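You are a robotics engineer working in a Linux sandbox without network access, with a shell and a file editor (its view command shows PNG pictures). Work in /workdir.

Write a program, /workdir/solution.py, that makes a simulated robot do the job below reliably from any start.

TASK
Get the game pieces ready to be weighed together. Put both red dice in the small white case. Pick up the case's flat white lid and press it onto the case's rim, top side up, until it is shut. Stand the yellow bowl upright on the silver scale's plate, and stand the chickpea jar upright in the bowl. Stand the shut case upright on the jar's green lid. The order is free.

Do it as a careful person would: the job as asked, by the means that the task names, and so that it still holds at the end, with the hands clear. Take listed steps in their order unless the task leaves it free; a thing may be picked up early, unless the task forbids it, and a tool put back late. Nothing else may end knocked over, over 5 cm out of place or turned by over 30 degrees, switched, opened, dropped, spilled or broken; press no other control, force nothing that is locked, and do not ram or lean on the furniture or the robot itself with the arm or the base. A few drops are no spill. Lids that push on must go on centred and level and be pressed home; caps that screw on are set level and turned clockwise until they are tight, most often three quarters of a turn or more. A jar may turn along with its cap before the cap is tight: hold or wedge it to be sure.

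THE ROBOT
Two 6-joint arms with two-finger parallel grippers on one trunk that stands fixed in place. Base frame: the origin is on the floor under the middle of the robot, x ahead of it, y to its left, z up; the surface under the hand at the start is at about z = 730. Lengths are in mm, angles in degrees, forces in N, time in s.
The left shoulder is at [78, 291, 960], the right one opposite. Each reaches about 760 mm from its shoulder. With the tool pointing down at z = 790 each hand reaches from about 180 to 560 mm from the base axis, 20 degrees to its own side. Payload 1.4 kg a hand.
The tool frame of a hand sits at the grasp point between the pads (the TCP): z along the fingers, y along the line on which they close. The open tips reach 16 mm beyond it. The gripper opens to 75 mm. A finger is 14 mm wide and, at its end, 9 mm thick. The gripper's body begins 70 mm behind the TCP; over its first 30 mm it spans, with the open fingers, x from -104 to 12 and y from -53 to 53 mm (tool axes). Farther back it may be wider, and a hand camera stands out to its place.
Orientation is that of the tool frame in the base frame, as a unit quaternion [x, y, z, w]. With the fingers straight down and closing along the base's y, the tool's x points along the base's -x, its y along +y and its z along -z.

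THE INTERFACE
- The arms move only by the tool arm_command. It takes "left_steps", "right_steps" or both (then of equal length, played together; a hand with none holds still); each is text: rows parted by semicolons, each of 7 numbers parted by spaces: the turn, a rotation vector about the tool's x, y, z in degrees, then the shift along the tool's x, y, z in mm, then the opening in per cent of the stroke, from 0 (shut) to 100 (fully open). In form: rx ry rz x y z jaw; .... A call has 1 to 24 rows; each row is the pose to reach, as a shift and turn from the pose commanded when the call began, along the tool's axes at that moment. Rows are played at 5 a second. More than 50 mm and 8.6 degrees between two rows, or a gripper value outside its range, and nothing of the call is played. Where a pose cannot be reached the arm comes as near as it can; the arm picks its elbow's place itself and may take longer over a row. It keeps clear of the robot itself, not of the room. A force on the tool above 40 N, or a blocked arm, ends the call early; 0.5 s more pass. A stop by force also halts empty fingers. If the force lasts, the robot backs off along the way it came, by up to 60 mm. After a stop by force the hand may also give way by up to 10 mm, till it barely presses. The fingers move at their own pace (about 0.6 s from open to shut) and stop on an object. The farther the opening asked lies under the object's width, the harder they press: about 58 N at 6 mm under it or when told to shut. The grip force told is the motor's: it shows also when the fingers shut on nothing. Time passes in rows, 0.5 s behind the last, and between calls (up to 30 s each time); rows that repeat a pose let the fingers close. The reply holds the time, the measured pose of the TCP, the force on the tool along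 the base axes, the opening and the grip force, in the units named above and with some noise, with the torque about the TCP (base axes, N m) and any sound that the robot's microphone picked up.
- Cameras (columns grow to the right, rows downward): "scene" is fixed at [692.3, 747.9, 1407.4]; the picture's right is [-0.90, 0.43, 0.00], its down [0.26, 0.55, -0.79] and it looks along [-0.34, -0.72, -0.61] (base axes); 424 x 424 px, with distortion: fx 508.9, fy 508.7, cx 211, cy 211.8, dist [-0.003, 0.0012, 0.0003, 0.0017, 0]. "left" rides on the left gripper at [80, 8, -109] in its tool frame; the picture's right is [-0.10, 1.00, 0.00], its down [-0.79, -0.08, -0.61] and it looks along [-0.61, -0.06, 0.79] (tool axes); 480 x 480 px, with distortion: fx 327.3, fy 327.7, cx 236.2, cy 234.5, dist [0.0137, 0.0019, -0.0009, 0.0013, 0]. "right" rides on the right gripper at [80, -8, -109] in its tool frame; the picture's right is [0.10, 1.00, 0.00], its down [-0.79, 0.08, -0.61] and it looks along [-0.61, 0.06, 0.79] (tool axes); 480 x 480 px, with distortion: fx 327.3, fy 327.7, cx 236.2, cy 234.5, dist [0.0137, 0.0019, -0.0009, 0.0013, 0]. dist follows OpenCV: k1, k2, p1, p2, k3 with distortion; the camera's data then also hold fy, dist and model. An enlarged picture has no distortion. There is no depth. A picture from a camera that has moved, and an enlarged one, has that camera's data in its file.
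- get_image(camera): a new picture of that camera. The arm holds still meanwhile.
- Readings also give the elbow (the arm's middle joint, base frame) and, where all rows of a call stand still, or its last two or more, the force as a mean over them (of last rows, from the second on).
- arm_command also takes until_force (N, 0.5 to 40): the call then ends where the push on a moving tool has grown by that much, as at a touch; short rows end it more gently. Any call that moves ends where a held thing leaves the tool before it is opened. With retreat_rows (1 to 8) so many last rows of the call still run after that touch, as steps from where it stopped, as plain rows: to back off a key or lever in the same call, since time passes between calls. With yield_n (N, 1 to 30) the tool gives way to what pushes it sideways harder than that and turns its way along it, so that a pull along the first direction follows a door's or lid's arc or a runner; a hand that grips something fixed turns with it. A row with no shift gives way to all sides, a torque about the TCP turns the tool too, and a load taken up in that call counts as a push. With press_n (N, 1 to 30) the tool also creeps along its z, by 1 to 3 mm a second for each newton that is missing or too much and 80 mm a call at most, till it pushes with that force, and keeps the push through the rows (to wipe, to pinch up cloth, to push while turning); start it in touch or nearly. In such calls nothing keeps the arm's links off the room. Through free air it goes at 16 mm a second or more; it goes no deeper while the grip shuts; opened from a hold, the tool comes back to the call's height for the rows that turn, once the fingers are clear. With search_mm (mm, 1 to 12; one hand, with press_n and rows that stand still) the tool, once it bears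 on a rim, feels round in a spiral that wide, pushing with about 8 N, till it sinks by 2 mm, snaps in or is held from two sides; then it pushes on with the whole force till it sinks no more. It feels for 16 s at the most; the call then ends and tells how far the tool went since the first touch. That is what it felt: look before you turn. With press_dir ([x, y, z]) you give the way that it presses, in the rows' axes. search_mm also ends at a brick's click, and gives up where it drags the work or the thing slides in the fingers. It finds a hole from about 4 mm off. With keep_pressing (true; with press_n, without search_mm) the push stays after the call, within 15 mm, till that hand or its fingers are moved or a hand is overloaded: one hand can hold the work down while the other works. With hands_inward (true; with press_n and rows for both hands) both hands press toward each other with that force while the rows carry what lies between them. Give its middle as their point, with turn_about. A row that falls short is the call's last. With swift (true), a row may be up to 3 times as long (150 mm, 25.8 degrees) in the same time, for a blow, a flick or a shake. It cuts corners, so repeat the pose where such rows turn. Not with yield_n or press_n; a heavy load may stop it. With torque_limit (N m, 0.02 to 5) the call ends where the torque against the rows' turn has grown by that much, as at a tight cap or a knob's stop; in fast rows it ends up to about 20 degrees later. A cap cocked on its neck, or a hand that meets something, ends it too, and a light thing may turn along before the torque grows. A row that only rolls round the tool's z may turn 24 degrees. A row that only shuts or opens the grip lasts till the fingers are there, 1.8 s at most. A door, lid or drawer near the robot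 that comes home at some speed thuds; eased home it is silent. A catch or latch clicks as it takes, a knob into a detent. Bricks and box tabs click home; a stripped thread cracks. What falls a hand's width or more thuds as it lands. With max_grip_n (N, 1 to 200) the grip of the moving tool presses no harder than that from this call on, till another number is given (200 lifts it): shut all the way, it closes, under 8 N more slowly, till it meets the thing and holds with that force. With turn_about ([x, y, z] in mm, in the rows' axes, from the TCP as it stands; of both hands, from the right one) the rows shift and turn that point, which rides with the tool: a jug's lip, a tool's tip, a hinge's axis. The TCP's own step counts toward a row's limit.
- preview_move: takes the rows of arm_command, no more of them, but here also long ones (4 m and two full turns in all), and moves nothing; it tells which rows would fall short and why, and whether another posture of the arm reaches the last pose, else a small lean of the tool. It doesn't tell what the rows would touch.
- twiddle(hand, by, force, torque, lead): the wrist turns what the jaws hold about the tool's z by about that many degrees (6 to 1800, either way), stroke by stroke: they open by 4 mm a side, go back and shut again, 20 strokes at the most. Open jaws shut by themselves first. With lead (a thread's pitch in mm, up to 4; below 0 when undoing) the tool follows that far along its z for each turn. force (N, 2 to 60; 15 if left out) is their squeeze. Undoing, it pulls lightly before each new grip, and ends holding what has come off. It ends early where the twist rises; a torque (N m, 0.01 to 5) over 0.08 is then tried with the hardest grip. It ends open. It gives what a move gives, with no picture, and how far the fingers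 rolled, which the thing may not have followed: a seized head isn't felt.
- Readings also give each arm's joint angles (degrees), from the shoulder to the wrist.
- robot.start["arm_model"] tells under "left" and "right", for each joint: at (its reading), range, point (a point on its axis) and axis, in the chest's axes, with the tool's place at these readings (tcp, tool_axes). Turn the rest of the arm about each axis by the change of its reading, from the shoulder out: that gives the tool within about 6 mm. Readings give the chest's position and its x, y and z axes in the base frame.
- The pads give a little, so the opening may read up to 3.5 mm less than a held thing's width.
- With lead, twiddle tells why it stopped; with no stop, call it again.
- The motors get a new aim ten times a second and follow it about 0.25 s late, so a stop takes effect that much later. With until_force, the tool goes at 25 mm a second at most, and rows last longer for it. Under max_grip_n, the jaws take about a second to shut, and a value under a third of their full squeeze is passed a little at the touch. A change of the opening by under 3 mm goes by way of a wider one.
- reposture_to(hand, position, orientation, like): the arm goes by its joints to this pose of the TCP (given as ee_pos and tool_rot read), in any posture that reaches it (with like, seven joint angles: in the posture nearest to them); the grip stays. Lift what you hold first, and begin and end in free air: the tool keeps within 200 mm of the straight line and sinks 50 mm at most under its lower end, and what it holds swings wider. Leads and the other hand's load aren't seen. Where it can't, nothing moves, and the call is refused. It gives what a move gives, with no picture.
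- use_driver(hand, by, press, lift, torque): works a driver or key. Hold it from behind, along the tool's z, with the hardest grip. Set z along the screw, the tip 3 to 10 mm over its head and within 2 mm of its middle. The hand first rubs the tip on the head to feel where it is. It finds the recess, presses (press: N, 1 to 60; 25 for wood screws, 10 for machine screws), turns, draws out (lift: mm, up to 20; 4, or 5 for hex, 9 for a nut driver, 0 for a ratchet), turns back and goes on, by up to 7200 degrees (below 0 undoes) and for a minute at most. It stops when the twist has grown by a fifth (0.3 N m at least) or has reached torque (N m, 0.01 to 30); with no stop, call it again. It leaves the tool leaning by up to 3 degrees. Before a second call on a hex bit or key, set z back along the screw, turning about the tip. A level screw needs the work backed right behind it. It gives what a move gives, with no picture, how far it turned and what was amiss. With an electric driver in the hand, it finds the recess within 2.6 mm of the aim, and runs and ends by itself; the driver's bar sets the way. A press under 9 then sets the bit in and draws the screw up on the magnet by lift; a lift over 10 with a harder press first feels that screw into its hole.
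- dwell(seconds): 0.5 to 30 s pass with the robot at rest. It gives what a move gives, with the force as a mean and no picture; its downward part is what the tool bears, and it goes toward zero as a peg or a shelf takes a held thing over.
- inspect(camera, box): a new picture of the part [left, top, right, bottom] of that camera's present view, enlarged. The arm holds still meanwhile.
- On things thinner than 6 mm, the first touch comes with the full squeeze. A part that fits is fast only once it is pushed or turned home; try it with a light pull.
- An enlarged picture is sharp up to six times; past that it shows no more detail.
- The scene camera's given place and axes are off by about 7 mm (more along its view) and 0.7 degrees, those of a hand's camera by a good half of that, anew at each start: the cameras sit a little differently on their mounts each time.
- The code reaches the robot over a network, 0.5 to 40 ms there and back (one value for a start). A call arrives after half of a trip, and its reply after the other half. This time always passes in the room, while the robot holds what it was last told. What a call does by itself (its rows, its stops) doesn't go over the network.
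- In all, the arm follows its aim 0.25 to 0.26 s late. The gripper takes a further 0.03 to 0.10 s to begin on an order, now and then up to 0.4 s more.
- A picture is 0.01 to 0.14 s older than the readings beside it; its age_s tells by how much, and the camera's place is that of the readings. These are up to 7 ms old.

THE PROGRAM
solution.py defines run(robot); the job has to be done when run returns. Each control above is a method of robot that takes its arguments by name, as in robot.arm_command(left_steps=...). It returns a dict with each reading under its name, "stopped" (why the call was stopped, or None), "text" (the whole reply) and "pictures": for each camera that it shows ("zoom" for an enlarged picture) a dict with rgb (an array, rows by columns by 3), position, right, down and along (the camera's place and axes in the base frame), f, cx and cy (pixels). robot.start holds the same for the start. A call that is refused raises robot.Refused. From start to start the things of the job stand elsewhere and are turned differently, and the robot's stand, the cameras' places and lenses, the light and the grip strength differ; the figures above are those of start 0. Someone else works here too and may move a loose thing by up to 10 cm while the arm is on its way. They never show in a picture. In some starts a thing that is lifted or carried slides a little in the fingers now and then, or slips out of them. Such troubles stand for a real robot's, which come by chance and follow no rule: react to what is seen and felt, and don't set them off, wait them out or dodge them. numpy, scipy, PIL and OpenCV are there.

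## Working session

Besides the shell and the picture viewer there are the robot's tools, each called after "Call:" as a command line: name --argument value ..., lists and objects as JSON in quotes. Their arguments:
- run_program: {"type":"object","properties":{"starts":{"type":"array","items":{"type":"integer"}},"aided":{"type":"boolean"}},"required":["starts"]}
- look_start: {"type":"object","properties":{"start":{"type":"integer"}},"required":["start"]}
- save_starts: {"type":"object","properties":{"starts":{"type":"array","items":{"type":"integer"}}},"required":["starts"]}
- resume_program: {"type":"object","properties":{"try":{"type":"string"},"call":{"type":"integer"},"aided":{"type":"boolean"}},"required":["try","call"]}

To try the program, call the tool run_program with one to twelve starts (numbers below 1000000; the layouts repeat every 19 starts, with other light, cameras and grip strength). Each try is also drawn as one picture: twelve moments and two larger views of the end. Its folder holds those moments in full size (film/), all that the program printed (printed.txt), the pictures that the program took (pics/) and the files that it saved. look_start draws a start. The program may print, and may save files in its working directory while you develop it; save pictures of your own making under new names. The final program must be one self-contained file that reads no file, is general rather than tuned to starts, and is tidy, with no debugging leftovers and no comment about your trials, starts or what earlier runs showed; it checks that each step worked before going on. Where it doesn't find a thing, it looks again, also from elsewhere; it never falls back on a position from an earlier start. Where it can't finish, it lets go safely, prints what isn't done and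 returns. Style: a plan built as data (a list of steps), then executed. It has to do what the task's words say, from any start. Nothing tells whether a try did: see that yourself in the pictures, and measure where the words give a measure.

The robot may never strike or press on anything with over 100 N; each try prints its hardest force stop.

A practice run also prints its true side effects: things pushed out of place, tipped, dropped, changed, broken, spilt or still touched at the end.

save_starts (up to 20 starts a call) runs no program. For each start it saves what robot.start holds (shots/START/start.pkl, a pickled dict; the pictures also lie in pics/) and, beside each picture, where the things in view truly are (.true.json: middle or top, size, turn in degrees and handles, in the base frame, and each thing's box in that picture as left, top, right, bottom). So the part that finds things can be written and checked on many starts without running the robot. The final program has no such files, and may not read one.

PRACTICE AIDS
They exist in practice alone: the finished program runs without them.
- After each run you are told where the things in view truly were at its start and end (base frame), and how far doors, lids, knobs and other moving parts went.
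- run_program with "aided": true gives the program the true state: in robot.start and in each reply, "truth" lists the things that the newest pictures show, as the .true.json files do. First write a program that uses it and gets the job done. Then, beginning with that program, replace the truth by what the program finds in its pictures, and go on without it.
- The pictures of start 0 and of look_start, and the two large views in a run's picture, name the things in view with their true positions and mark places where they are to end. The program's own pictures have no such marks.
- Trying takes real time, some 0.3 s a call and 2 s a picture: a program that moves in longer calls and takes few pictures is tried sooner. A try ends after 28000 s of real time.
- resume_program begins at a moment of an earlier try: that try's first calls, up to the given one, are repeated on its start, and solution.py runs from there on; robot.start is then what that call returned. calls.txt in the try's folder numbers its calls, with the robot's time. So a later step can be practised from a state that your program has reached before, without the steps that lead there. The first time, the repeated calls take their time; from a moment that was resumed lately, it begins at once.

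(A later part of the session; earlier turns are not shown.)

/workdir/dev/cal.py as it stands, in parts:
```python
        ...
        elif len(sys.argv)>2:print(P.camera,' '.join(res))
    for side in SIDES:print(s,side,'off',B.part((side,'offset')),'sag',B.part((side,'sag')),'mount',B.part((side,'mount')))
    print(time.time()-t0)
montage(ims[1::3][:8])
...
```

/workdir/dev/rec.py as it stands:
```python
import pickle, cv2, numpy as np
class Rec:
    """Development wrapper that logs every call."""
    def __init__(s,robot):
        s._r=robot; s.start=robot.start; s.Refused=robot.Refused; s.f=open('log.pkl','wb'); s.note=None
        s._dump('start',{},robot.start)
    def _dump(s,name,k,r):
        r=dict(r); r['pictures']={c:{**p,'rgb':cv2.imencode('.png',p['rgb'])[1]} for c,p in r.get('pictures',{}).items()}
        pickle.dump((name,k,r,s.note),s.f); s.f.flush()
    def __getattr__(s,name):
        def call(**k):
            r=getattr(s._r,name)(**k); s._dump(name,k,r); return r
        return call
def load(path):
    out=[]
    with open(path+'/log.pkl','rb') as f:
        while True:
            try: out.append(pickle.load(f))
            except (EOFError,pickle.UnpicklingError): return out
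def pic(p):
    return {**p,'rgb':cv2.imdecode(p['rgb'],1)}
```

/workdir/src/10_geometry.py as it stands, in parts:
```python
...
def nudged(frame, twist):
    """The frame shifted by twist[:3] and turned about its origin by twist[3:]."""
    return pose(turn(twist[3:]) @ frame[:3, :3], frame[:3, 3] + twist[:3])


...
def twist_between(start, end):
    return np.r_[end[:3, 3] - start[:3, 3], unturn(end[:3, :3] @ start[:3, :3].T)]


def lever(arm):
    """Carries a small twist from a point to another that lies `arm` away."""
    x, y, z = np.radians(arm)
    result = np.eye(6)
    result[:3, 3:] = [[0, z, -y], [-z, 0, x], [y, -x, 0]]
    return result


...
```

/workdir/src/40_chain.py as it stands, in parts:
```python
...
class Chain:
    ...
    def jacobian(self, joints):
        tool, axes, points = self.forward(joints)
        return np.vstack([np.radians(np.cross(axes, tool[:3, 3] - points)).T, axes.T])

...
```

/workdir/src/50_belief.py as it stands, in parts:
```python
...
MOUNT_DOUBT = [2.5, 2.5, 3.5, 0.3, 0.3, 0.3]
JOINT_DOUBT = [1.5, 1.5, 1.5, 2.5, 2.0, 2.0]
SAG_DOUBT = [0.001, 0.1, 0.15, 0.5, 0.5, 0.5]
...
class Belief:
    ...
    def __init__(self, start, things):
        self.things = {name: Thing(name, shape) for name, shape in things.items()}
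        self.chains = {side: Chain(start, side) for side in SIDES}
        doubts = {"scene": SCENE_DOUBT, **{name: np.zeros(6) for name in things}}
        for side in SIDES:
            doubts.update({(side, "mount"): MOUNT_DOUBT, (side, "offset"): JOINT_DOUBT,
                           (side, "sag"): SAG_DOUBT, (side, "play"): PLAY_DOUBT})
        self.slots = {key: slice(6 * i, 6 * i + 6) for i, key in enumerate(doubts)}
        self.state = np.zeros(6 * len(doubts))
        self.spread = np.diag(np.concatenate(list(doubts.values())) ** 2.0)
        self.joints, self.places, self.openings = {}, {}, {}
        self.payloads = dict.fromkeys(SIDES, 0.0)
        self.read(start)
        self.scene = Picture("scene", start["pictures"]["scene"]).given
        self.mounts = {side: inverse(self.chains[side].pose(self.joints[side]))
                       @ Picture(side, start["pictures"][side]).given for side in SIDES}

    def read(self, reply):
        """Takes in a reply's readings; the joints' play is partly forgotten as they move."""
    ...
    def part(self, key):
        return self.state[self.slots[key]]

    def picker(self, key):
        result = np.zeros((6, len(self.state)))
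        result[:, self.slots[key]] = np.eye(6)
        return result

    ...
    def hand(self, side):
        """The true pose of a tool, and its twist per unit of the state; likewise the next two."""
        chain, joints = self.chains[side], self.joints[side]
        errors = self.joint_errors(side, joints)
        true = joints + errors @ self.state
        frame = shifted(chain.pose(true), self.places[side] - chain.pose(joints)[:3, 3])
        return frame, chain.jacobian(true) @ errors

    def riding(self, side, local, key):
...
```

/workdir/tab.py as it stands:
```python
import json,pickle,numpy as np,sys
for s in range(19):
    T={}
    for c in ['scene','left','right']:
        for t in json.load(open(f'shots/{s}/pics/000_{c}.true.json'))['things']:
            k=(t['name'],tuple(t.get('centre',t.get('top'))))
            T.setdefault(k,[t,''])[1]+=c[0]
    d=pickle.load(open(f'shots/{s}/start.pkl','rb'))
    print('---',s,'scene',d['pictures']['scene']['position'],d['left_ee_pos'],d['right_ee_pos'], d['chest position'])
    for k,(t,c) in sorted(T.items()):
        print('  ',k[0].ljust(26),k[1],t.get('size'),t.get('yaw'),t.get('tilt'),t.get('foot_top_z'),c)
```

```bash
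cd /workdir; cat /tmp/t.py | head -70; python3 - <<'E'
import re
p='src/50_belief.py';s=open(p).read()
s=s.replace('''JOINT_DOUBT = [1.5, 1.5, 1.5, 2.5, 2.0, 2.0]''','''BASE_DOUBT = [7, 5, 4, 0.5, 0.8, 0.1]
JOINT_DOUBT = [1.0, 1.5, 1.5, 2.5, 2.0, 2.3]''')
s=s.replace('''(side, "offset"): JOINT_DOUBT,
''','''(side, "base"): BASE_DOUBT, (side, "offset"): JOINT_DOUBT,
''')
s=s.replace('''        return frame, chain.jacobian(true) @ errors
''','''        slope = lever(frame[:3, 3] - chain.points[1]) @ self.picker((side, "base"))
        return nudged(frame, slope @ self.state), slope + chain.jacobian(true) @ errors
''')
open(p,'w').write(s)
p='dev/cal.py';s=open(p).read()
s=s.replace("'mount',B.part((side,'mount')))\n    print(time","'mount',B.part((side,'mount')),'base',B.part((side,'base')))\n    print(time")
open(p,'w').write(s)
E
cd dev; python3 cal.py 2 v
```

```text
import sys;sys.path.insert(0,'/workdir/dev')
from lib import *
np.set_printoptions(precision=2)
D=pickle.load(open('/tmp/cal_0.pkl','rb'))+pickle.load(open('/tmp/cal_5.pkl','rb'))
def feats(o,model):
    c=Chain.__new__(Chain);c.__dict__=o['chain'];J=c.jacobian(o['q']);tau=c.torques(o['q'],0);F=[J];P=[np.full(6,3.)]
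    if 'm' in model:F.append(both(o['read'][:3,:3]));P.append([1,1,1,.3,.3,.3])
    if 's' in model:F.append(J*tau);P.append([.01,.3,.3,1,1,1])
    if 'g' in model:F.append(J*(o['q']-[30,20,85,55,90,0])/50);P.append(np.full(6,1.))
    if 'b' in model:F.append(J*np.sign(tau)*(np.abs(tau)>.02));P.append(np.full(6,.5))
    if 'B' in model:F.append(lever(o['read'][:3,3]-c.points[0]));P.append([2,2,2,.7,.7,.01])
    if 'A' in model:
        _,ax,pt=c.forward(o['q'])
        for j in range(1,6):
            a=ax[j];b=ax[j-1] if abs(a@ax[j-1])<.5 else (pt[j]-pt[j-1])/norm(pt[j]-pt[j-1]);b=b-a*(a@b);b/=norm(b)
            F.append(lever(o['read'][:3,3]-pt[j])@both(np.column_stack([a,b,np.cross(a,b)])));P.append([1,1,1,.01,.5,.5])
    return np.hstack(F),np.concatenate(P)
for model in ['','m','ms','mg','mb','mB','mA','msg','msB','msBA','msgBA']:
    tot=[];ev=0;loo=[]
    for s in '0123456789':
      for side in SIDES:
        O=[o for o in D if o['s']==s and o['side']==side and len(o['res'])>=3]
        if len(O)<4:continue
        A=[];b=[];raw=[]
        for o in O:
            F,P=feats(o,model);W=np.linalg.inv(np.linalg.cholesky(o['C']*.7+np.diag([.4,.4,.4,.1,.1,.1])**2))
            e=twist_between(o['read'],o['true']);A.append(W@F*P);b.append(W@e);raw.append((F*P,e))
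        AA=np.vstack(A);bb=np.concatenate(b);H=AA.T@AA+np.eye(len(P));x=np.linalg.solve(H,AA.T@bb)
        ev+=((bb-AA@x)**2).sum()+x@x+np.linalg.slogdet(H)[1];tot+=list(bb-AA@x)
        for i in range(len(O)):
            xi=np.linalg.solve(H-A[i].T@A[i],AA.T@bb-A[i].T@b[i]);loo.append(raw[i][1]-raw[i][0]@xi)
        if model=='msB':print(s,side[0],len(O),(x*P)[:6],'sag',(x*P)[13:17],'base',(x*P)[18:],np.std(bb-AA@x).round(2))
    print(model.ljust(6),round(ev),np.std(tot).round(2),'loo',np.sqrt(np.mean(np.square(loo),0)))
left fingers True 0.9944444444444445 [-0.79  0.53 -2.6  -0.01  0.24  0.03]
right fingers True 0.8457142857142858 [ 4.12  2.95 -0.52 -0.07  0.49 -0.09]
scene bowl:+0.90/3 jar:+0.94/1 scale:+0.84/18 die 1:-0.55/18 die 2:-0.64/18 case:+0.65/1 lid:-0.48/1
scene case:+0.94/4
scene jar:+0.83/2 lid:+0.88/6
scene bowl:+0.88/3
scene jar:+0.80/2 lid:+0.89/3
scene bowl:+0.83/1 scale:+0.60/6 die 1:+0.62/1 case:+0.80/1
l [ 50.  16.  92.  54.  78. -35.] [-0.49 -0.32  0.53 -0.03 -0.37  0.54] bowl:+0.92/1 scale:+0.70/3 die 1:-0.36/3 case:+0.72/11
left die 1:+0.96/6 case:+0.85/5
l [35. 35. 73. 68. 95. 48.] [ 0.05 -0.96  0.96  0.05  0.01  0.63] jar:+0.81/3 scale:+0.76/0 die 1:+0.70/1 lid:+0.84/2
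left lid:+0.81/2
l [ 33.  46.  54.  60.  76. -34.] [ 0.24 -1.06  1.    0.24  0.23  0.53] bowl:+0.74/2 scale:+0.72/5 die 1:+0.57/1
l [ 45.  13.  88.  66.  85. -22.] [ 0.   -0.75  0.71 -0.16  0.09  0.72] bowl:+0.68/5 scale:+0.81/3 die 1:-0.18/3 die 2:+0.64/5 case:+0.66/6 lid:+0.89/4
l [ 46.  18.  89.  58. 101.  35.] [ 0.02 -0.81  0.67  0.22  0.4   0.47] jar:+0.85/2 scale:+0.69/5 die 1:-0.31/5 case:+0.57/2 lid:+0.84/1
l [ 28.  55.  30.  75.  73. -40.] [-0.11 -1.1   0.89  0.4  -0.15  0.31] bowl:+0.82/3 scale:+0.70/6 die 1:+0.57/2
l [34.  6. 85. 73. 99. 28.] [-0.06 -0.83  0.7   0.14 -0.17  0.62] jar:+0.81/3 scale:+0.78/4 die 1:+0.59/3 case:+0.60/1 lid:+0.78/2
l [ 41. -14. 130.  33.  73. -27.] [-0.06 -0.31  0.16  0.3   0.36  0.4 ] bowl:+0.70/3 scale:+0.73/16 case:+0.67/9 lid:+0.79/5
l [ 54.  -1. 128.  26. 110.  34.] [-0.15 -0.33  0.28  0.49  0.35  0.08] bowl:+0.71/1 jar:+0.86/1 scale:+0.60/10 case:+0.67/6 lid:+0.81/1
l [ 30.  44.  69.  34.  71. -27.] [ 0.02 -0.82  0.39  0.71  0.39  0.19] bowl:+0.61/3 scale:+0.61/3
l [ 50.   4. 101.  52.  89.  -2.] [-0.14 -0.15  0.29  0.26  0.17  0.46] bowl:+0.65/3 scale:+0.68/7 case:+0.66/7 lid:+0.79/4
l [ 30.  27.  92.  54.  82. -51.] [-0.43 -0.5   0.3   0.4  -0.43  0.28] jar:+0.76/1 scale:+0.59/2 die 1:-0.33/2 die 2:-0.39/2 lid:+0.89/5
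l [ 27.  15. 108.  23.  77. -19.] [-0.17 -0.73  0.78  0.14 -0.03  0.19] bowl:+0.67/1 jar:+0.89/0 scale:+0.72/18 die 1:-0.23/18 lid:+0.80/1
l [21. 23. 86. 59. 92. 10.] [-0.21 -0.81  0.63  0.14 -0.28  0.35] jar:+0.85/1 scale:+0.67/4 lid:+0.91/3
r [41.  3. 96. 72. 89. -2.] [ 1.06 -2.26 -1.11 -1.35 -0.47  1.98] jar:+0.77/7 scale:+0.77/21 die 1:-0.28/21 die 2:-0.18/21 case:+0.74/2 lid:-0.29/2
right case:+0.73/10 lid:+0.90/28
r [56. 23. 74. 74. 97. 39.] [ 1.42  0.01 -1.7  -2.84 -0.45  2.39] jar:+0.83/4 scale:+0.74/22 die 1:-0.00/22 die 2:-0.43/22 case:+0.64/23 lid:-0.49/23
right lid:+0.64/11
r [22. 27. 90. 47. 99. 32.] [-0.19 -0.35 -1.35 -2.55 -0.81  1.22] scale:+0.87/9
r [ 32.  -9. 102.  76.  85. -22.] [-0.12 -0.65 -1.68 -3.03 -0.75  1.25] jar:+0.58/6 scale:+0.64/4 die 1:-0.41/4 die 2:-0.28/4 case:+0.58/6 lid:+0.64/8
r [ 43.  45.  56.  69.  87. -15.] [-0.12  0.09 -1.46 -2.5  -0.91  1.36] jar:+0.76/3 lid:-0.55/3
r [ 18.   6. 108.  45.  90.  -2.] [-0.27 -0.29 -1.14 -3.47 -0.66  0.94] jar:+0.80/5 scale:+0.61/9 lid:+0.82/4
r [ -9.  16. 109.  40.  89.  -4.] [-0.29 -0.1  -1.41 -3.74 -0.52  0.88] bowl:+0.78/3
r [ 28.   0. 114.  52.  72. -52.] [ 0.13 -0.2  -1.81 -3.42  0.36  1.08] jar:+0.61/4 scale:+0.59/6 die 2:+0.64/1 case:-0.52/1 lid:+0.70/26
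r [ 32.  10. 106.  45.  78. -29.] [-0.17 -0.19 -1.04 -4.13 -0.29  0.7 ] jar:+0.59/3 scale:-0.55/3 die 2:-0.48/3 case:+0.65/14 lid:+0.79/3
r [  2.  24.  65.  76.  70. -53.] [-0.64  0.41 -1.48 -4.39 -0.31  0.66] jar:-0.51/3 scale:+0.90/3 die 1:+0.57/1 case:+0.60/5 lid:+0.79/6
r [ 25.  -1. 103.  67.  78. -49.] [-0.19 -0.03 -1.44 -4.21 -0.21  0.16] jar:-0.53/6 scale:-0.49/6 die 1:-0.54/6 die 2:+0.58/1 case:+0.59/3 lid:+0.73/3
r [ 52.  20.  98.  39. 104.  29.] [-0.06  0.75 -1.39 -4.29 -0.76  1.18] jar:+0.72/2 scale:+0.79/3 lid:+0.81/2
r [ 22.  41.  59.  65. 106.  48.] [-0.16  0.71 -1.52 -4.07 -0.7   0.98] 
r [ -5. -33. 162.   1.  96.   5.] [-0.18  0.21 -1.47 -3.86 -0.69  1.26] bowl:+0.90/2
2 left off [-0.4  -0.32  0.56  0.26 -0.13  0.25] sag [ 0.   -0.05  0.04  0.09 -0.02  0.  ] mount [-0.08  0.62 -2.55  0.03 -0.    0.04] base [-0.38 -1.76 -0.37  0.17 -0.1   0.  ]
2 right off [-0.13  0.08 -1.34 -3.97 -0.56  0.98] sag [ 0.    0.05 -0.04 -0.03  0.19 -0.  ] mount [ 4.77  2.65 -1.24 -0.22  0.46 -0.07] base [-25.51  -3.6    0.48   0.24  -0.81  -0.  ]
19.974852323532104
```

```bash
cd /workdir/dev; cat cal2.py; python3 - <<'E'
from lib import *
D=pickle.load(open('/tmp/cal_0.pkl','rb'))+pickle.load(open('/tmp/cal_5.pkl','rb'))
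for s,side in (('2','right'),('0','left'),('5','right'),('7','left')):
    print(s,side)
    for o in D:
        if o['s']==s and o['side']==side and len(o['res'])>=2:
            e=twist_between(o['read'],o['true']);print(o['q'].round(),o['read'][:3,3].round(),e,np.sqrt(np.diag(o['C'])).round(1))
E
```

```text
from lib import *
import time
out=[]
for s in sys.argv[1].split(','):
    L=load(f'/workdir/runs/005_start{s}');st=decoded(L[0][2]);T=truth_poses(st['truth']);B=Belief(st,ALL)
    for n,f in T.items():B.put(n,f,STANDING*.4)
    for side in SIDES: B.sight(Picture(side,st['pictures'][side]),side)
    for name,k,r,note in L[1:]:
        if 'time' in r:B.read(r)
        if not r['pictures'] or 'camera' not in k or (name=='inspect' and k['camera']!='scene'):continue
        P=Picture(k['camera'],pic(list(r['pictures'].values())[0]));res=[]
        side=P.camera
        if side in SIDES:
            J=B.chains[side].jacobian(B.joints[side]);Ji=np.linalg.inv(J+np.eye(6)*1e-3);sl=B.slots[side,'play']
            B.spread[sl]=0;B.spread[:,sl]=0;B.state[sl]=0;B.spread[sl,sl]=Ji@np.diag([8,8,8,2.5,2.5,2.5])**2@Ji.T
        q=[]
        for n in ['jar','bowl','scale','case','lid','die 1','die 2']:
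            if B.sight(P,n,.62):res.append(n);q.append(B.last.quality)
        if side in SIDES:
            H,G=B.hand(side);C=G@B.spread@G.T;R=B.chains[side].pose(B.joints[side]);R[:3,3]=B.places[side]
            out.append(dict(s=s,side=side,q=B.joints[side],read=R,true=H,C=C,res=res,chain=B.chains[side],mount=B.part((side,'mount')).copy()))
pickle.dump([{**o,'chain':o['chain'].__dict__} for o in out],open('/tmp/cal_%s.pkl'%sys.argv[1][0],'wb'))
2 right
[41.  3. 96. 72. 89. -2.] [ 273. -116. 1000.] [-8.13 11.54 19.09  4.09 -2.69 -0.89] [2.5 1.8 2.3 0.5 0.6 0.3]
[56. 23. 74. 74. 97. 39.] [265.  16. 990.] [-17.01  22.22  12.47   4.59  -2.45  -0.82] [1.4 1.7 1.4 0.4 0.4 0.3]
[ 32.  -9. 102.  76.  85. -22.] [ 260. -180. 1022.] [-8.38  5.63 26.89  2.6  -4.16 -0.82] [2.9 2.  2.8 0.4 0.6 0.3]
[ 18.   6. 108.  45.  90.  -2.] [ 387. -194.  939.] [-7.22  4.56 12.91  2.83 -6.03 -1.01] [1.8 1.3 1.3 0.3 0.4 0.4]
[ 28.   0. 114.  52.  72. -52.] [ 319. -143.  938.] [ 2.7  13.45 26.63  0.67 -3.04 -0.71] [3.3 2.  3.2 0.5 0.7 0.5]
[ 32.  10. 106.  45.  78. -29.] [ 356. -103.  926.] [-3.77  7.93 16.98  2.29 -3.85 -0.43] [1.7 1.7 1.7 0.4 0.5 0.3]
[  2.  24.  65.  76.  70. -53.] [ 465. -266. 1022.] [ 7.07 -2.69 19.91 -0.17 -3.74 -0.73] [2.8 1.7 1.9 0.4 0.5 0.3]
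[ 25.  -1. 103.  67.  78. -49.] [ 316. -178.  985.] [ 0.06  1.53 23.96  2.08 -4.51  0.06] [2.5 1.9 2.4 0.4 0.6 0.3]
[ 52.  20.  98.  39. 104.  29.] [327.  16. 908.] [-11.81  16.12  16.83   4.52  -1.74   0.27] [1.4 1.5 1.4 0.4 0.4 0.4]
0 left
[ 34.  13.  96.  52.  75. -36.] [363.  79. 954.] [-10.13   3.18  12.47   0.25   0.82   3.2 ] [2.8 2.1 3.7 0.4 0.4 0.5]
[ 22.   7. 117.  38.  88.  -5.] [359. 178. 894.] [-3.45 -0.5   2.93 -1.42 -0.17  2.42] [1.1 1.  1.1 0.3 0.3 0.3]
[34. 44. 52. 64. 91.  4.] [470.  18. 948.] [-1.19  0.5   3.79 -0.66  0.49  1.99] [2.  1.5 1.8 0.3 0.4 0.4]
[ 16.  12. 105.  40.  83. -16.] [418. 190. 923.] [-3.83 -0.7   2.44 -1.17 -0.22  2.17] [1.2 0.8 1.2 0.3 0.3 0.3]
[ 42.  23.  85.  58.  87. -13.] [352.  40. 943.] [-1.76  0.8   2.85 -0.56  0.74  2.56] [1.3 1.1 1.2 0.3 0.4 0.3]
[ 24. -13. 136.  18.  91.   1.] [351. 176. 923.] [-4.08 -1.04  2.36 -1.88 -0.1   1.47] [1.1 0.9 0.8 0.3 0.3 0.3]
[46. 27. 83. 63. 94. 25.] [320.  19. 926.] [-5.02  0.74  1.34 -0.57 -0.51  2.45] [1.6 2.  3.2 0.4 0.5 0.4]
[ 51. -36. 151.  30. 119.  35.] [242. 170. 914.] [-4.38  1.91  0.86 -2.53 -0.27  1.6 ] [1.3 1.4 1.  0.3 0.3 0.3]
5 right
[ -2.  20.  75.  70.  77. -41.] [ 451. -303. 1004.] [-2.75 -0.27  2.62 -0.93 -2.2   2.37] [1.4 1.  1.4 0.3 0.4 0.3]
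[ 28.  24.  88.  60.  81. -45.] [ 401. -126.  924.] [-0.11  1.51 10.54 -0.56 -0.93  2.21] [1.8 2.3 2.2 0.6 0.4 0.4]
[ 10.  32.  76.  64.  81. -48.] [ 472. -230.  917.] [-0.2  -3.06  7.36  0.03 -0.84  2.34] [1.2 1.1 1.7 0.4 0.3 0.3]
[43. 28. 83. 55. 92.  7.] [359. -18. 919.] [-1.83  1.27  2.28  0.39 -1.28  2.46] [0.9 1.  1.5 0.3 0.3 0.3]
[ 24.  22.  95.  51. 104.  43.] [ 417. -151.  908.] [-2.57  2.1   2.88 -0.46 -0.71  2.28] [1.  0.9 1.3 0.3 0.3 0.3]
[ 14.  23.  96.  24.  72. -23.] [ 514. -152.  919.] [-2.64 -2.05  9.52 -1.62 -1.37  1.94] [1.9 1.1 1.8 0.3 0.4 0.3]
[  9.  20. 100.  46.  80. -34.] [ 430. -236.  893.] [-1.98  0.65  7.24 -0.55 -1.23  2.43] [1.4 1.3 1.2 0.3 0.3 0.4]
[ 22. -30. 155.   9.  71. -17.] [ 287. -161.  904.] [-4.55 -4.06  6.39 -0.66 -2.07  1.49] [1.3 2.8 2.2 0.4 0.3 0.4]
[ 18.  46.  50.  62.  77. -30.] [ 542. -123.  936.] [-0.12 -0.83  5.5  -0.31 -1.36  2.38] [1.4 1.  1.  0.3 0.3 0.3]
[ -3.  29.  73.  52.  83. -14.] [ 526. -314.  962.] [-1.01 -1.11  4.52 -1.1  -1.17  3.24] [2.3 1.9 1.5 0.5 0.6 0.6]
7 left
[ 52.  22.  97.  44. 101.  32.] [312.  -5. 898.] [-4.68 -6.74  3.28 -1.54 -1.7  -1.61] [0.9 0.8 0.9 0.3 0.3 0.3]
[31. 29. 79. 74. 87. 56.] [352.  73. 933.] [-2.14 -2.46  5.91 -2.05 -1.7  -1.9 ] [1.3 1.5 1.4 0.4 0.4 0.3]
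[ 52.  31.  68.  64. 103.  37.] [344. -43. 968.] [-6.1  -7.14  2.56 -1.5  -1.93 -1.46] [1.1 1.2 1.  0.3 0.3 0.3]
[50. 31. 70. 73. 93. 20.] [306.  -6. 957.] [-5.05 -7.68  0.46 -2.03 -1.91 -1.56] [0.9 1.3 1.2 0.3 0.3 0.3]
[ 33.  51.  37.  77.  83. -25.] [473.  35. 952.] [-4.38 -4.14  2.55 -1.83 -2.93 -1.65] [1.3 1.  0.9 0.3 0.3 0.3]
[25. 42. 51. 67. 93.  9.] [504.  97. 965.] [-3.17 -3.07  3.78 -1.15 -2.57 -1.95] [2.  1.6 1.3 0.4 0.5 0.4]
[ 16.  -9. 131.  36.  58. -53.] [315. 163. 917.] [-1.47 -2.53  6.76 -1.24 -3.71 -1.47] [0.9 1.1 1.1 0.3 0.3 0.3]
[ 44.  10. 114.  42. 108.  52.] [314.  80. 890.] [-5.34 -5.82  3.89 -1.27 -1.86 -1.62] [1.  0.8 0.9 0.3 0.3 0.3]
[ 43.  23.  97.  44.  74. -45.] [345.  15. 890.] [-1.42 -5.41  1.75 -2.19 -2.47 -1.6 ] [1.8 1.4 2.4 0.4 0.4 0.4]
[ 43.  -8. 116.  53.  96.  18.] [266. 117. 962.] [-4.21 -5.35  3.85 -1.77 -2.2  -1.66] [1.3 1.  1.3 0.3 0.3 0.3]
[ 41.   3. 115.  24.  91.   1.] [358.  44. 943.] [-5.37 -4.34  6.76 -1.09 -2.79 -1.83] [1.1 1.  0.8 0.3 0.3 0.3]
[ 15.   4.  87.  55.  82. -11.] [ 427.  187. 1055.] [-4.72 -1.61  8.76 -0.42 -3.47 -1.4 ] [2.7 2.1 1.7 0.4 0.4 0.4]
```

```bash
cd /workdir; sed -i 's/^BASE_DOUBT = .*/BASE_DOUBT = [12, 8, 6, 0.5, 0.8, 0.1]/' src/50_belief.py; cd dev; cat >> cal.py <<'E'
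E
python3 - <<'E'
s=open('cal.py').read()
s=s.replace("    print(time.time()-t0)","    print(time.time()-t0);pickle.dump({k:v for k,v in dict(state=B.state,slots=B.slots,spread=B.spread,st={**st,'pictures':st['pictures']}).items()},open(f'/tmp/B_{s}.pkl','wb'))")
open('cal.py','w').write(s)
E
export OMP_NUM_THREADS=1 OPENBLAS_NUM_THREADS=1; (python3 cal.py 0,1,2,3,4 > /tmp/a.txt &  python3 cal.py 5,6,7,8,9 > /tmp/b.txt; wait); grep -h off /tmp/a.txt /tmp/b.txt; grep -h fingers /tmp/a.txt /tmp/b.txt
```

```text
0 left off [-0.03 -0.81 -0.06  0.07 -0.15  2.55] sag [ 0.    0.05  0.02 -0.03  0.07  0.  ] mount [-0.47  3.44 -3.12  0.08  0.16 -0.09] base [-2.55  1.67 -2.18 -0.06 -0.31  0.  ]
0 right off [-0.09  0.09  0.09  1.58 -0.39 -2.79] sag [ 0.    0.02  0.01  0.24  0.03 -0.  ] mount [ 0.97 -0.69  1.23  0.09  0.22 -0.1 ] base [ 4.94 -0.67 -2.74 -0.01 -0.8  -0.  ]
1 left off [0.19 0.14 0.2  0.34 1.4  1.39] sag [0.   0.02 0.03 0.09 0.07 0.  ] mount [-1.9  -1.05 -0.2  -0.1   0.23  0.02] base [ 0.15 -1.01  0.1   0.12 -0.89 -0.  ]
1 right off [ 0.27 -0.43  0.4  -0.53  1.56 -2.9 ] sag [ 0.    0.04  0.02  0.19  0.05 -0.  ] mount [ 0.08 -2.5   2.75 -0.21  0.05 -0.06] base [-1.47  4.18  1.42 -0.07 -0.65  0.  ]
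2 left off [-0.49  0.13  0.46  0.14 -0.39  0.26] sag [ 0.   -0.03  0.03  0.08 -0.03  0.  ] mount [-0.32  0.67 -2.48  0.05  0.06  0.01] base [-1.49 -1.71  0.    0.24 -0.66  0.  ]
2 right off [-0.17  0.47 -1.32 -4.29 -0.66  0.88] sag [ 0.    0.05 -0.03 -0.05  0.18 -0.  ] mount [ 4.7   2.74 -1.32 -0.17  0.49 -0.06] base [-26.33  -4.12   2.91   0.25  -0.77  -0.  ]
3 left off [ 0.35  0.56 -0.03  2.34  1.72 -0.11] sag [0.   0.01 0.01 0.16 0.1  0.  ] mount [-2.31 -2.66 10.31  0.21  0.22  0.09] base [ 8.13 -2.5  -2.09 -0.06 -0.89 -0.  ]
3 right off [-0.03 -0.24  0.2  -2.51 -0.31  1.6 ] sag [ 0.    0.06  0.04 -0.07  0.09 -0.  ] mount [-0.23 -2.32 -3.96  0.07  0.17  0.01] base [-11.46  -3.93   2.35   0.13  -0.74  -0.  ]
4 left off [-0.01 -0.06  0.15  2.69  0.3  -2.69] sag [ 0.    0.    0.03  0.13 -0.02 -0.  ] mount [-4.11  1.03  3.25  0.06 -0.08  0.05] base [11.08 -1.71 -3.17 -0.14 -0.35  0.  ]
4 right off [-0.21  0.08 -0.09  0.85  0.88 -4.75] sag [ 0.    0.01  0.    0.29 -0.03 -0.  ] mount [ 2.27  3.84 -1.42  0.07  0.16 -0.18] base [ 2.43  4.42  0.49  0.18 -0.19 -0.  ]
5 left off [-1.06  0.71 -0.03  1.26 -3.49 -0.83] sag [ 0.    0.02  0.    0.08 -0.01  0.  ] mount [-3.64  0.24 -0.35 -0.03  0.19  0.07] base [ 3.53  5.42  0.58  0.09 -0.73  0.01]
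5 right off [ 0.18 -0.88  0.16 -0.79 -0.15 -2.35] sag [ 0.    0.05  0.04  0.12  0.07 -0.  ] mount [ 1.73 -1.46 -4.25 -0.11  0.19 -0.02] base [-2.55 -0.4   2.36 -0.23 -0.07  0.  ]
6 left off [-0.37  0.03  0.55  2.58 -0.62 -2.78] sag [ 0.    0.    0.04  0.09  0.06 -0.  ] mount [-2.19 -2.27 -2.68  0.02  0.15  0.12] base [12.14 -2.26  0.87  0.36 -0.24  0.  ]
6 right off [ 0.26 -0.83  0.12 -3.41  0.39  0.58] sag [ 0.    0.05  0.01  0.02  0.07 -0.  ] mount [-5.1   0.65  3.8  -0.17  0.28 -0.  ] base [-15.67  -0.33  -0.62  -0.19  -0.65   0.  ]
7 left off [-0.08 -0.11 -0.45 -2.13 -0.91 -1.61] sag [ 0.    0.04  0.01 -0.02  0.01  0.  ] mount [-2.5   2.27  0.84 -0.25  0.12  0.06] base [-11.16   2.23  -1.62   0.09  -0.58   0.  ]
7 right off [-0.14 -0.84  0.84 -0.44 -1.03 -0.03] sag [ 0.    0.05  0.08  0.16  0.01 -0.  ] mount [ 2.83 -1.06 -1.86  0.07  0.25 -0.01] base [ 1.83 -2.94 -0.06  0.01 -0.61 -0.  ]
8 left off [ 0.28  0.47 -0.27  2.04  1.54  1.94] sag [ 0.   -0.    0.02  0.14  0.05  0.  ] mount [ 6.2  -0.72 -4.89 -0.03  0.5  -0.  ] base [ 6.31  3.24 -0.28  0.18 -0.41 -0.  ]
8 right off [0.22 0.1  0.26 1.13 0.87 0.36] sag [ 0.    0.07  0.06  0.24  0.11 -0.  ] mount [-1.98  0.49  0.4   0.13  0.55 -0.13] base [ 6.15  0.01  3.81  0.13 -0.49  0.  ]
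9 left off [-0.28  0.9  -0.28  0.12 -2.23 -1.05] sag [ 0.   -0.01  0.01  0.2   0.06 -0.  ] mount [ 1.06  3.04 -3.32 -0.31  0.35  0.03] base [ 0.89  6.56 -2.56  0.26 -0.92  0.  ]
9 right off [-0.08  0.37  0.03  0.65 -0.25 -0.6 ] sag [ 0.    0.02  0.04  0.18  0.18 -0.  ] mount [ 5.11 -1.57 -1.12  0.19  0.4  -0.07] base [ 1.33  1.2   0.65 -0.45 -0.96 -0.  ]
left fingers True 0.9888888888888889 [-1.    3.23 -2.71 -0.03  0.24 -0.05]
right fingers True 0.9943181818181818 [ 0.73 -0.8   1.09  0.01  0.33 -0.05]
left fingers True 0.9777777777777777 [-2.36 -0.76  0.36  0.04  0.26  0.01]
right fingers True 0.9829545454545454 [-0.83 -1.84  2.9   0.08  0.33 -0.04]
left fingers True 0.9944444444444445 [-0.79  0.53 -2.6  -0.01  0.24  0.03]
right fingers True 0.8457142857142858 [ 4.12  2.95 -0.52 -0.07  0.49 -0.09]
left fingers True 0.9821428571428571 [-2.55 -2.91 10.09  0.07  0.35  0.12]
right fingers True 0.9944444444444445 [-0.65 -2.26 -3.54  0.1   0.21 -0.02]
left fingers True 0.9944444444444445 [-5.09  0.83  3.38  0.01  0.24  0.03]
right fingers True 0.9722222222222222 [ 1.66  3.71 -1.34 -0.05  0.34 -0.09]
left fingers True 0.9777777777777777 [-3.84  0.22 -0.16 -0.03  0.22  0.05]
right fingers True 0.9944444444444445 [ 0.92 -1.16 -3.66 -0.02  0.34  0.04]
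left fingers True 0.8388888888888889 [-2.42 -2.15 -2.5   0.11  0.18  0.09]
right fingers True 1.0 [-5.29  0.9   3.97 -0.04  0.3  -0.02]
left fingers True 0.9777777777777777 [-3.04  2.55  1.1  -0.09  0.27  0.02]
right fingers True 0.9832402234636871 [ 2.23 -1.06 -1.61  0.07  0.4  -0.03]
left fingers True 0.9438202247191011 [ 6.18 -0.61 -4.58  0.01  0.44  0.03]
right fingers True 0.9777777777777777 [-1.6   0.39  0.57  0.09  0.38 -0.11]
left fingers True 0.9777777777777777 [ 1.13  3.39 -3.08 -0.14  0.28  0.02]
right fingers True 0.92 [ 4.74 -1.66 -0.66  0.13  0.41 -0.05]
```

```bash
cd /workdir; cat solution.py; cat dev/kin.py; ls runs; python3 tab.py | head -30; python3 - <<'E'
import pickle
s=pickle.load(open('shots/0/start.pkl','rb'))
print(s.keys()); print(s['arm_model']['left'])
E
```

```text
import numpy as np
from scipy.spatial.transform import Rotation as Rot
def rv(v): return Rot.from_rotvec(np.radians(v)).as_matrix()
def vr(R): return np.degrees(Rot.from_matrix(R).as_rotvec())
def tool_R(az, pitch):
    a,p=np.radians(az),np.radians(pitch)
    z=np.array([np.cos(a)*np.cos(p),np.sin(a)*np.cos(p),-np.sin(p)])
    y=np.array([-np.sin(a),np.cos(a),0])
    return np.column_stack([np.cross(y,z),y,z])
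class Simple:
    def __init__(s,robot,side):
        s.r=robot;s.side=side;s.last=robot.start
        s.p=np.array(robot.start[side+'_ee_pos']);s.R=Rot.from_quat(robot.start[side+'_tool_rot']).as_matrix();s.jaw=100
    def go(s,p,R=None,jaw=None,step=40,**k):
        R=s.R if R is None else R
        if jaw is not None:s.jaw=jaw
        d=s.R.T@(np.array(p,float)-s.p);w=vr(s.R.T@R)
        n=int(max(1,np.ceil(np.linalg.norm(d)/step),np.ceil(np.linalg.norm(w)/8)))
        rows=[' '.join('%.3f'%x for x in [*(w*i/n),*(d*i/n),s.jaw]) for i in list(range(1,n+1))+[n]]
        s.last=s.r.arm_command(**{s.side+'_steps':';'.join(rows)},**k)
        s.p=np.array(p,float);s.R=R
        return s.last
import numpy as np
from scipy.spatial.transform import Rotation as Rot
def axis_turn(a, deg):
    t=np.radians(deg); K=np.array([[0,-a[2],a[1]],[a[2],0,-a[0]],[-a[1],a[0],0]])
    return np.eye(3)+np.sin(t)*K+(1-np.cos(t))*K@K
class Chain:
    def __init__(s,start,side):
        m=start['arm_model'][side]; use=[0,1,3,4,5,6]
        C=np.array(start['chest axes']).T; c=np.array(start['chest position'])
        C=np.eye(3); c=np.array([0,0,960.])
        s.at=np.array(m['at'])[use]; s.rng=np.array(m['range'])[use]
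        s.pt=np.array(m['point'])[use]@C.T+c; s.ax=np.array(m['axis'])[use]@C.T
        s.ax/=np.linalg.norm(s.ax,axis=1)[:,None]
        s.tcp=C@np.array(m['tcp'])+c; s.R0=Rot.from_matrix(C@np.array(m['tool_axes']).T).as_matrix()
    def fk(s,q,jac=False):
        R=np.eye(3);t=np.zeros(3);A=[];P=[]
        for a,p,d in zip(s.ax,s.pt,np.asarray(q)-s.at):
            A.append(R@a);P.append(R@p+t)
            Q=axis_turn(a,d); t=t+R@(p-Q@p); R=R@Q
        p=R@s.tcp+t
        if not jac: return p,R@s.R0
        A=np.array(A);P=np.array(P)
        return p,R@s.R0,np.vstack([np.radians(np.cross(A,p-P)).T,A.T])
    def ik(s,p,R,q=None,margin=0):
        q=np.array(s.at if q is None else q,float)
        for i in range(60):
            pp,RR,J=s.fk(q,True)
            e=np.r_[p-pp,np.degrees(Rot.from_matrix(R@RR.T).as_rotvec())]
            W=np.array([1,1,1,4,4,4.])
            if np.abs(e*W).max()<0.01:break
            Jw=J*W[:,None]
            d=np.linalg.solve(Jw.T@Jw+0.01*np.eye(6),Jw.T@(e*W))
            q=np.clip(q+d*min(1,20/np.abs(d).max()),s.rng[:,0]+margin,s.rng[:,1]-margin)
        return q,np.abs(e*W).max()
import pickle, cv2, numpy as np
class Rec:
    """Development wrapper that logs every call."""
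    def __init__(s,robot):
        s._r=robot; s.start=robot.start; s.Refused=robot.Refused; s.f=open('log.pkl','wb'); s.note=None
        s._dump('start',{},robot.start)
    def _dump(s,name,k,r):
        r=dict(r); r['pictures']={c:{**p,'rgb':cv2.imencode('.png',p['rgb'])[1]} for c,p in r.get('pictures',{}).items()}
        pickle.dump((name,k,r,s.note),s.f); s.f.flush()
    def __getattr__(s,name):
        def call(**k):
            r=getattr(s._r,name)(**k); s._dump(name,k,r); return r
        return call
def load(path):
    out=[]
    with open(path+'/log.pkl','rb') as f:
        while True:
            try: out.append(pickle.load(f))
            except (EOFError,pickle.UnpicklingError): return out
def pic(p):
    return {**p,'rgb':cv2.imdecode(p['rgb'],1)}
np.set_printoptions(precision=2,suppress=True,linewidth=170)
def run(robot):
    st=robot.start;A=Simple(robot,'left');ch=Chain(st,'left')
    def Q(r):
        q0=np.array(r['left_joint angles'])[[0,1,3,4,5,6]]
        return ch.ik(np.array(r['left_ee_pos']),Rot.from_quat(r['left_tool_rot']).as_matrix(),q0)[0]*0+q0
    def sync(): return robot.reposture_to(hand='left',position=list(A.p),orientation=list(Rot.from_matrix(A.R).as_quat()))
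    sync()
    for p,R in (([420,130,860],tool_R(0,90)),([680,50,920],tool_R(-22,30))):
        A.go(p,R,jaw=0);q0=ch.ik(np.array(p),R)[0];print('q0',q0)
        sg=np.array([1,1,1,1,1,1.])
        for d in [-1.5,-1,-.5,0,.25,.5,.75,1,1.25,1.5,1.25,1,.75,.5,.25,0,-.25,-.5]:
            pp,RR=ch.fk(q0+d*sg);r=A.go(pp,RR)
            print(d,Q(r)-q0,np.array(r['left_ee_pos'])-p,r['left_ft_force'])
    A.go([420,130,860],tool_R(0,90))
    def show(t,r):print(t,r['time'],r['left_ee_pos'],r['left_ft_force'],r['stopped'],'|',r['text'].split('0]]')[-1][:300])
    show('above',A.go([420,130,775]))
    for k in range(14): show(A.p[2]-5,A.go(A.p-[0,0,5]))
    show('up',A.go([420,130,775]))
    show('until',A.go([420,130,715],step=4,until_force=4))
    show('dwell',robot.dwell(seconds=.5))
    show('press',robot.arm_command(left_steps=';'.join(['0 0 0 0 0 0 0']*10),press_n=15))
    show('dwell',robot.dwell(seconds=.5))
    show('up40',robot.arm_command(left_steps='0 0 0 0 0 -20 0;0 0 0 0 0 -40 0;0 0 0 0 0 -40 0'))
    A.p=np.array([420,130,800.]);show('sync',sync())
import numpy as np
from scipy.spatial.transform import Rotation as Rot
def rv(v): return Rot.from_rotvec(np.radians(v)).as_matrix()
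def vr(R): return np.degrees(Rot.from_matrix(R).as_rotvec())
def tool_R(az, pitch):
    a,p=np.radians(az),np.radians(pitch)
    z=np.array([np.cos(a)*np.cos(p),np.sin(a)*np.cos(p),-np.sin(p)])
    y=np.array([-np.sin(a),np.cos(a),0])
    return np.column_stack([np.cross(y,z),y,z])
class Simple:
    def __init__(s,robot,side):
        s.r=robot;s.side=side;s.last=robot.start
        s.p=np.array(robot.start[side+'_ee_pos']);s.R=Rot.from_quat(robot.start[side+'_tool_rot']).as_matrix();s.jaw=100
    def go(s,p,R=None,jaw=None,step=40,**k):
        R=s.R if R is None else R
        if jaw is not None:s.jaw=jaw
        d=s.R.T@(np.array(p,float)-s.p);w=vr(s.R.T@R)
        n=int(max(1,np.ceil(np.linalg.norm(d)/step),np.ceil(np.linalg.norm(w)/8)))
        rows=[' '.join('%.3f'%x for x in [*(w*i/n),*(d*i/n),s.jaw]) for i in list(range(1,n+1))+[n]]
        s.last=s.r.arm_command(**{s.side+'_steps':';'.join(rows)},**k)
        s.p=np.array(p,float);s.R=R
        return s.last
002_start0
003_start0
004_start0
004_start2
005_start0
005_start1
005_start2
005_start3
005_start4
005_start5
005_start6
005_start7
005_start8
005_start9
006_start0
--- 0 scene [ 692.3  747.9 1407.4] [296.5, 149.7, 999.2] [306.9, -127.9, 999.1] [0.0, -0.1, 959.9]
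   bowl                       (511.0, -261.0, 758.0) [140.0, 136.0, 56.0] -19.0 0 [730.0, 786.0] slr
   chickpea jar               (631.0, 216.0, 784.0) [68.0, 68.0, 108.0] -16.0 0 [730.0, 838.0] slr
   chickpea jar lid           (631.0, 216.0, 834.0) [58.0, 57.0, 15.0] -16.0 0 [826.0, 841.0] slr
   dice                       (227.0, 29.0, 738.0) [16.0, 16.0, 16.0] -3.0 0 [730.0, 746.0] slr
   dice                       (419.0, 227.0, 738.0) [16.0, 16.0, 16.0] 85.0 0 [730.0, 746.0] slr
   kitchen scale              (636.0, -56.0, 739.0) [170.0, 220.0, 18.0] -135.0 0 [730.0, 748.0] slr
   kitchen scale pan          (648.0, -68.0, 748.0) [146.0, 140.0] -135.0 None None slr
   kitchen scale tare button  (536.0, -34.0, 749.0) None None None None slr
   small case                 (392.0, -15.0, 765.0) [48.0, 34.0, 71.0] 104.0 0 [730.0, 801.0] slr
   small case lid             (503.0, 107.0, 735.0) [58.0, 41.0, 10.0] -135.0 0 [730.0, 739.0] slr
--- 1 scene [ 402.7  239.4 1791.2] [263.6, 66.2, 999.7] [287.8, -166.8, 1019.7] [-0.0, -0.1, 960.1]
   bowl                       (550.0, -281.0, 758.0) [140.0, 136.0, 56.0] 25.0 0 [730.0, 786.0] slr
   chickpea jar               (418.0, 277.0, 784.0) [68.0, 68.0, 108.0] 75.0 0 [730.0, 838.0] slr
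   chickpea jar lid           (418.0, 277.0, 834.0) [58.0, 57.0, 15.0] 75.0 0 [826.0, 841.0] slr
   dice                       (447.0, -85.0, 738.0) [16.0, 16.0, 16.0] 146.0 0 [730.0, 746.0] slr
   dice                       (479.0, -16.0, 738.0) [16.0, 16.0, 16.0] -151.0 0 [730.0, 746.0] slr
   kitchen scale pan          (647.0, -21.0, 748.0) [146.0, 140.0] -90.0 None None slr
   kitchen scale tare button  (543.0, -76.0, 749.0) None None None None slr
   small case                 (416.0, -215.0, 765.0) [48.0, 34.0, 71.0] 162.0 0 [730.0, 801.0] slr
   small case lid             (420.0, 0.0, 735.0) [58.0, 41.0, 10.0] -90.0 0 [730.0, 739.0] slr
--- 2 scene [ 968.9  294.9 1507.6] [260.5, 78.6, 999.2] [312.4, -239.9, 1000.8] [0.1, 0.0, 960.0]
   bowl                       (453.0, -367.0, 758.0) [140.0, 136.0, 56.0] 41.0 0 [730.0, 786.0] slr
   chickpea jar               (462.0, 138.0, 784.0) [68.0, 68.0, 108.0] 108.0 0 [730.0, 838.0] slr
   chickpea jar lid           (462.0, 138.0, 834.0) [58.0, 57.0, 15.0] 108.0 0 [826.0, 841.0] slr
   dice                       (279.0, 55.0, 738.0) [16.0, 16.0, 16.0] 111.0 0 [730.0, 746.0] slr
   dice                       (378.0, -119.0, 738.0) [16.0, 16.0, 16.0] 159.0 0 [730.0, 746.0] slr
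   kitchen scale              (559.0, -132.0, 739.0) [170.0, 220.0, 18.0] -135.0 0 [730.0, 748.0] slr
   kitchen scale pan          (572.0, -145.0, 748.0) [146.0, 140.0] -135.0 None None slr
   kitchen scale tare button  (460.0, -110.0, 749.0) None None None None slr
dict_keys(['stopped', 'text', 'time', 'left_ee_pos', 'left_tool_rot', 'left_ft_force', 'left_torque', 'left_gripper_width', 'left_gripper_force', 'left_joint angles', 'left_elbow', 'right_ee_pos', 'right_tool_rot', 'right_ft_force', 'right_torque', 'right_gripper_width', 'right_gripper_force', 'right_joint angles', 'right_elbow', 'chest position', 'chest axes', 'pictures', 'arm_model'])
{'at': [27.92, 10.22, 0.0, 89.16, 80.63, 89.5, 27.78], 'range': [[-148.0, 173.0], [-88.0, 118.0], [0.0, 0.0], [2.0, 175.0], [-88.0, 88.0], [2.0, 178.0], [-118.0, 118.0]], 'point': [[60.0, 300.0, -40.9], [77.7, 290.6, 0.0], [77.7, 290.6, 0.0], [119.0, 268.7, 259.8], [341.3, 150.9, 279.1], [376.2, 132.4, 205.1], [341.1, 150.7, 169.8]], 'axis': [[0.0, 0.0, -1.0], [0.4683, 0.8836, 0.0], [0.0, 0.0, 0.0], [0.4683, 0.8836, 0.0], [0.4683, 0.8836, 0.0], [0.8836, -0.4683, -0.0002], [0.0043, 0.0076, 1.0]], 'slides': [False, False, False, False, False, False, False], 'tcp': [296.6, 149.8, 39.0], 'tool_axes': [[-1.0, 0.0025, 0.0042], [0.0025, 1.0, -0.0076], [-0.0043, -0.0076, -1.0]]}Traceback (most recent call last):
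  File "/workdir/tab.py", line 11, in <module>
    print('  ',k[0].ljust(26),k[1],t.get('size'),t.get('yaw'),t.get('tilt'),t.get('foot_top_z'),c)
    ~~~~~^^^^^^^^^^^^^^^^^^^^^^^^^^^^^^^^^^^^^^^^^^^^^^^^^^^^^^^^^^^^^^^^^^^^^^^^^^^^^^^^^^^^^^^^^
BrokenPipeError: [Errno 32] Broken pipe
```

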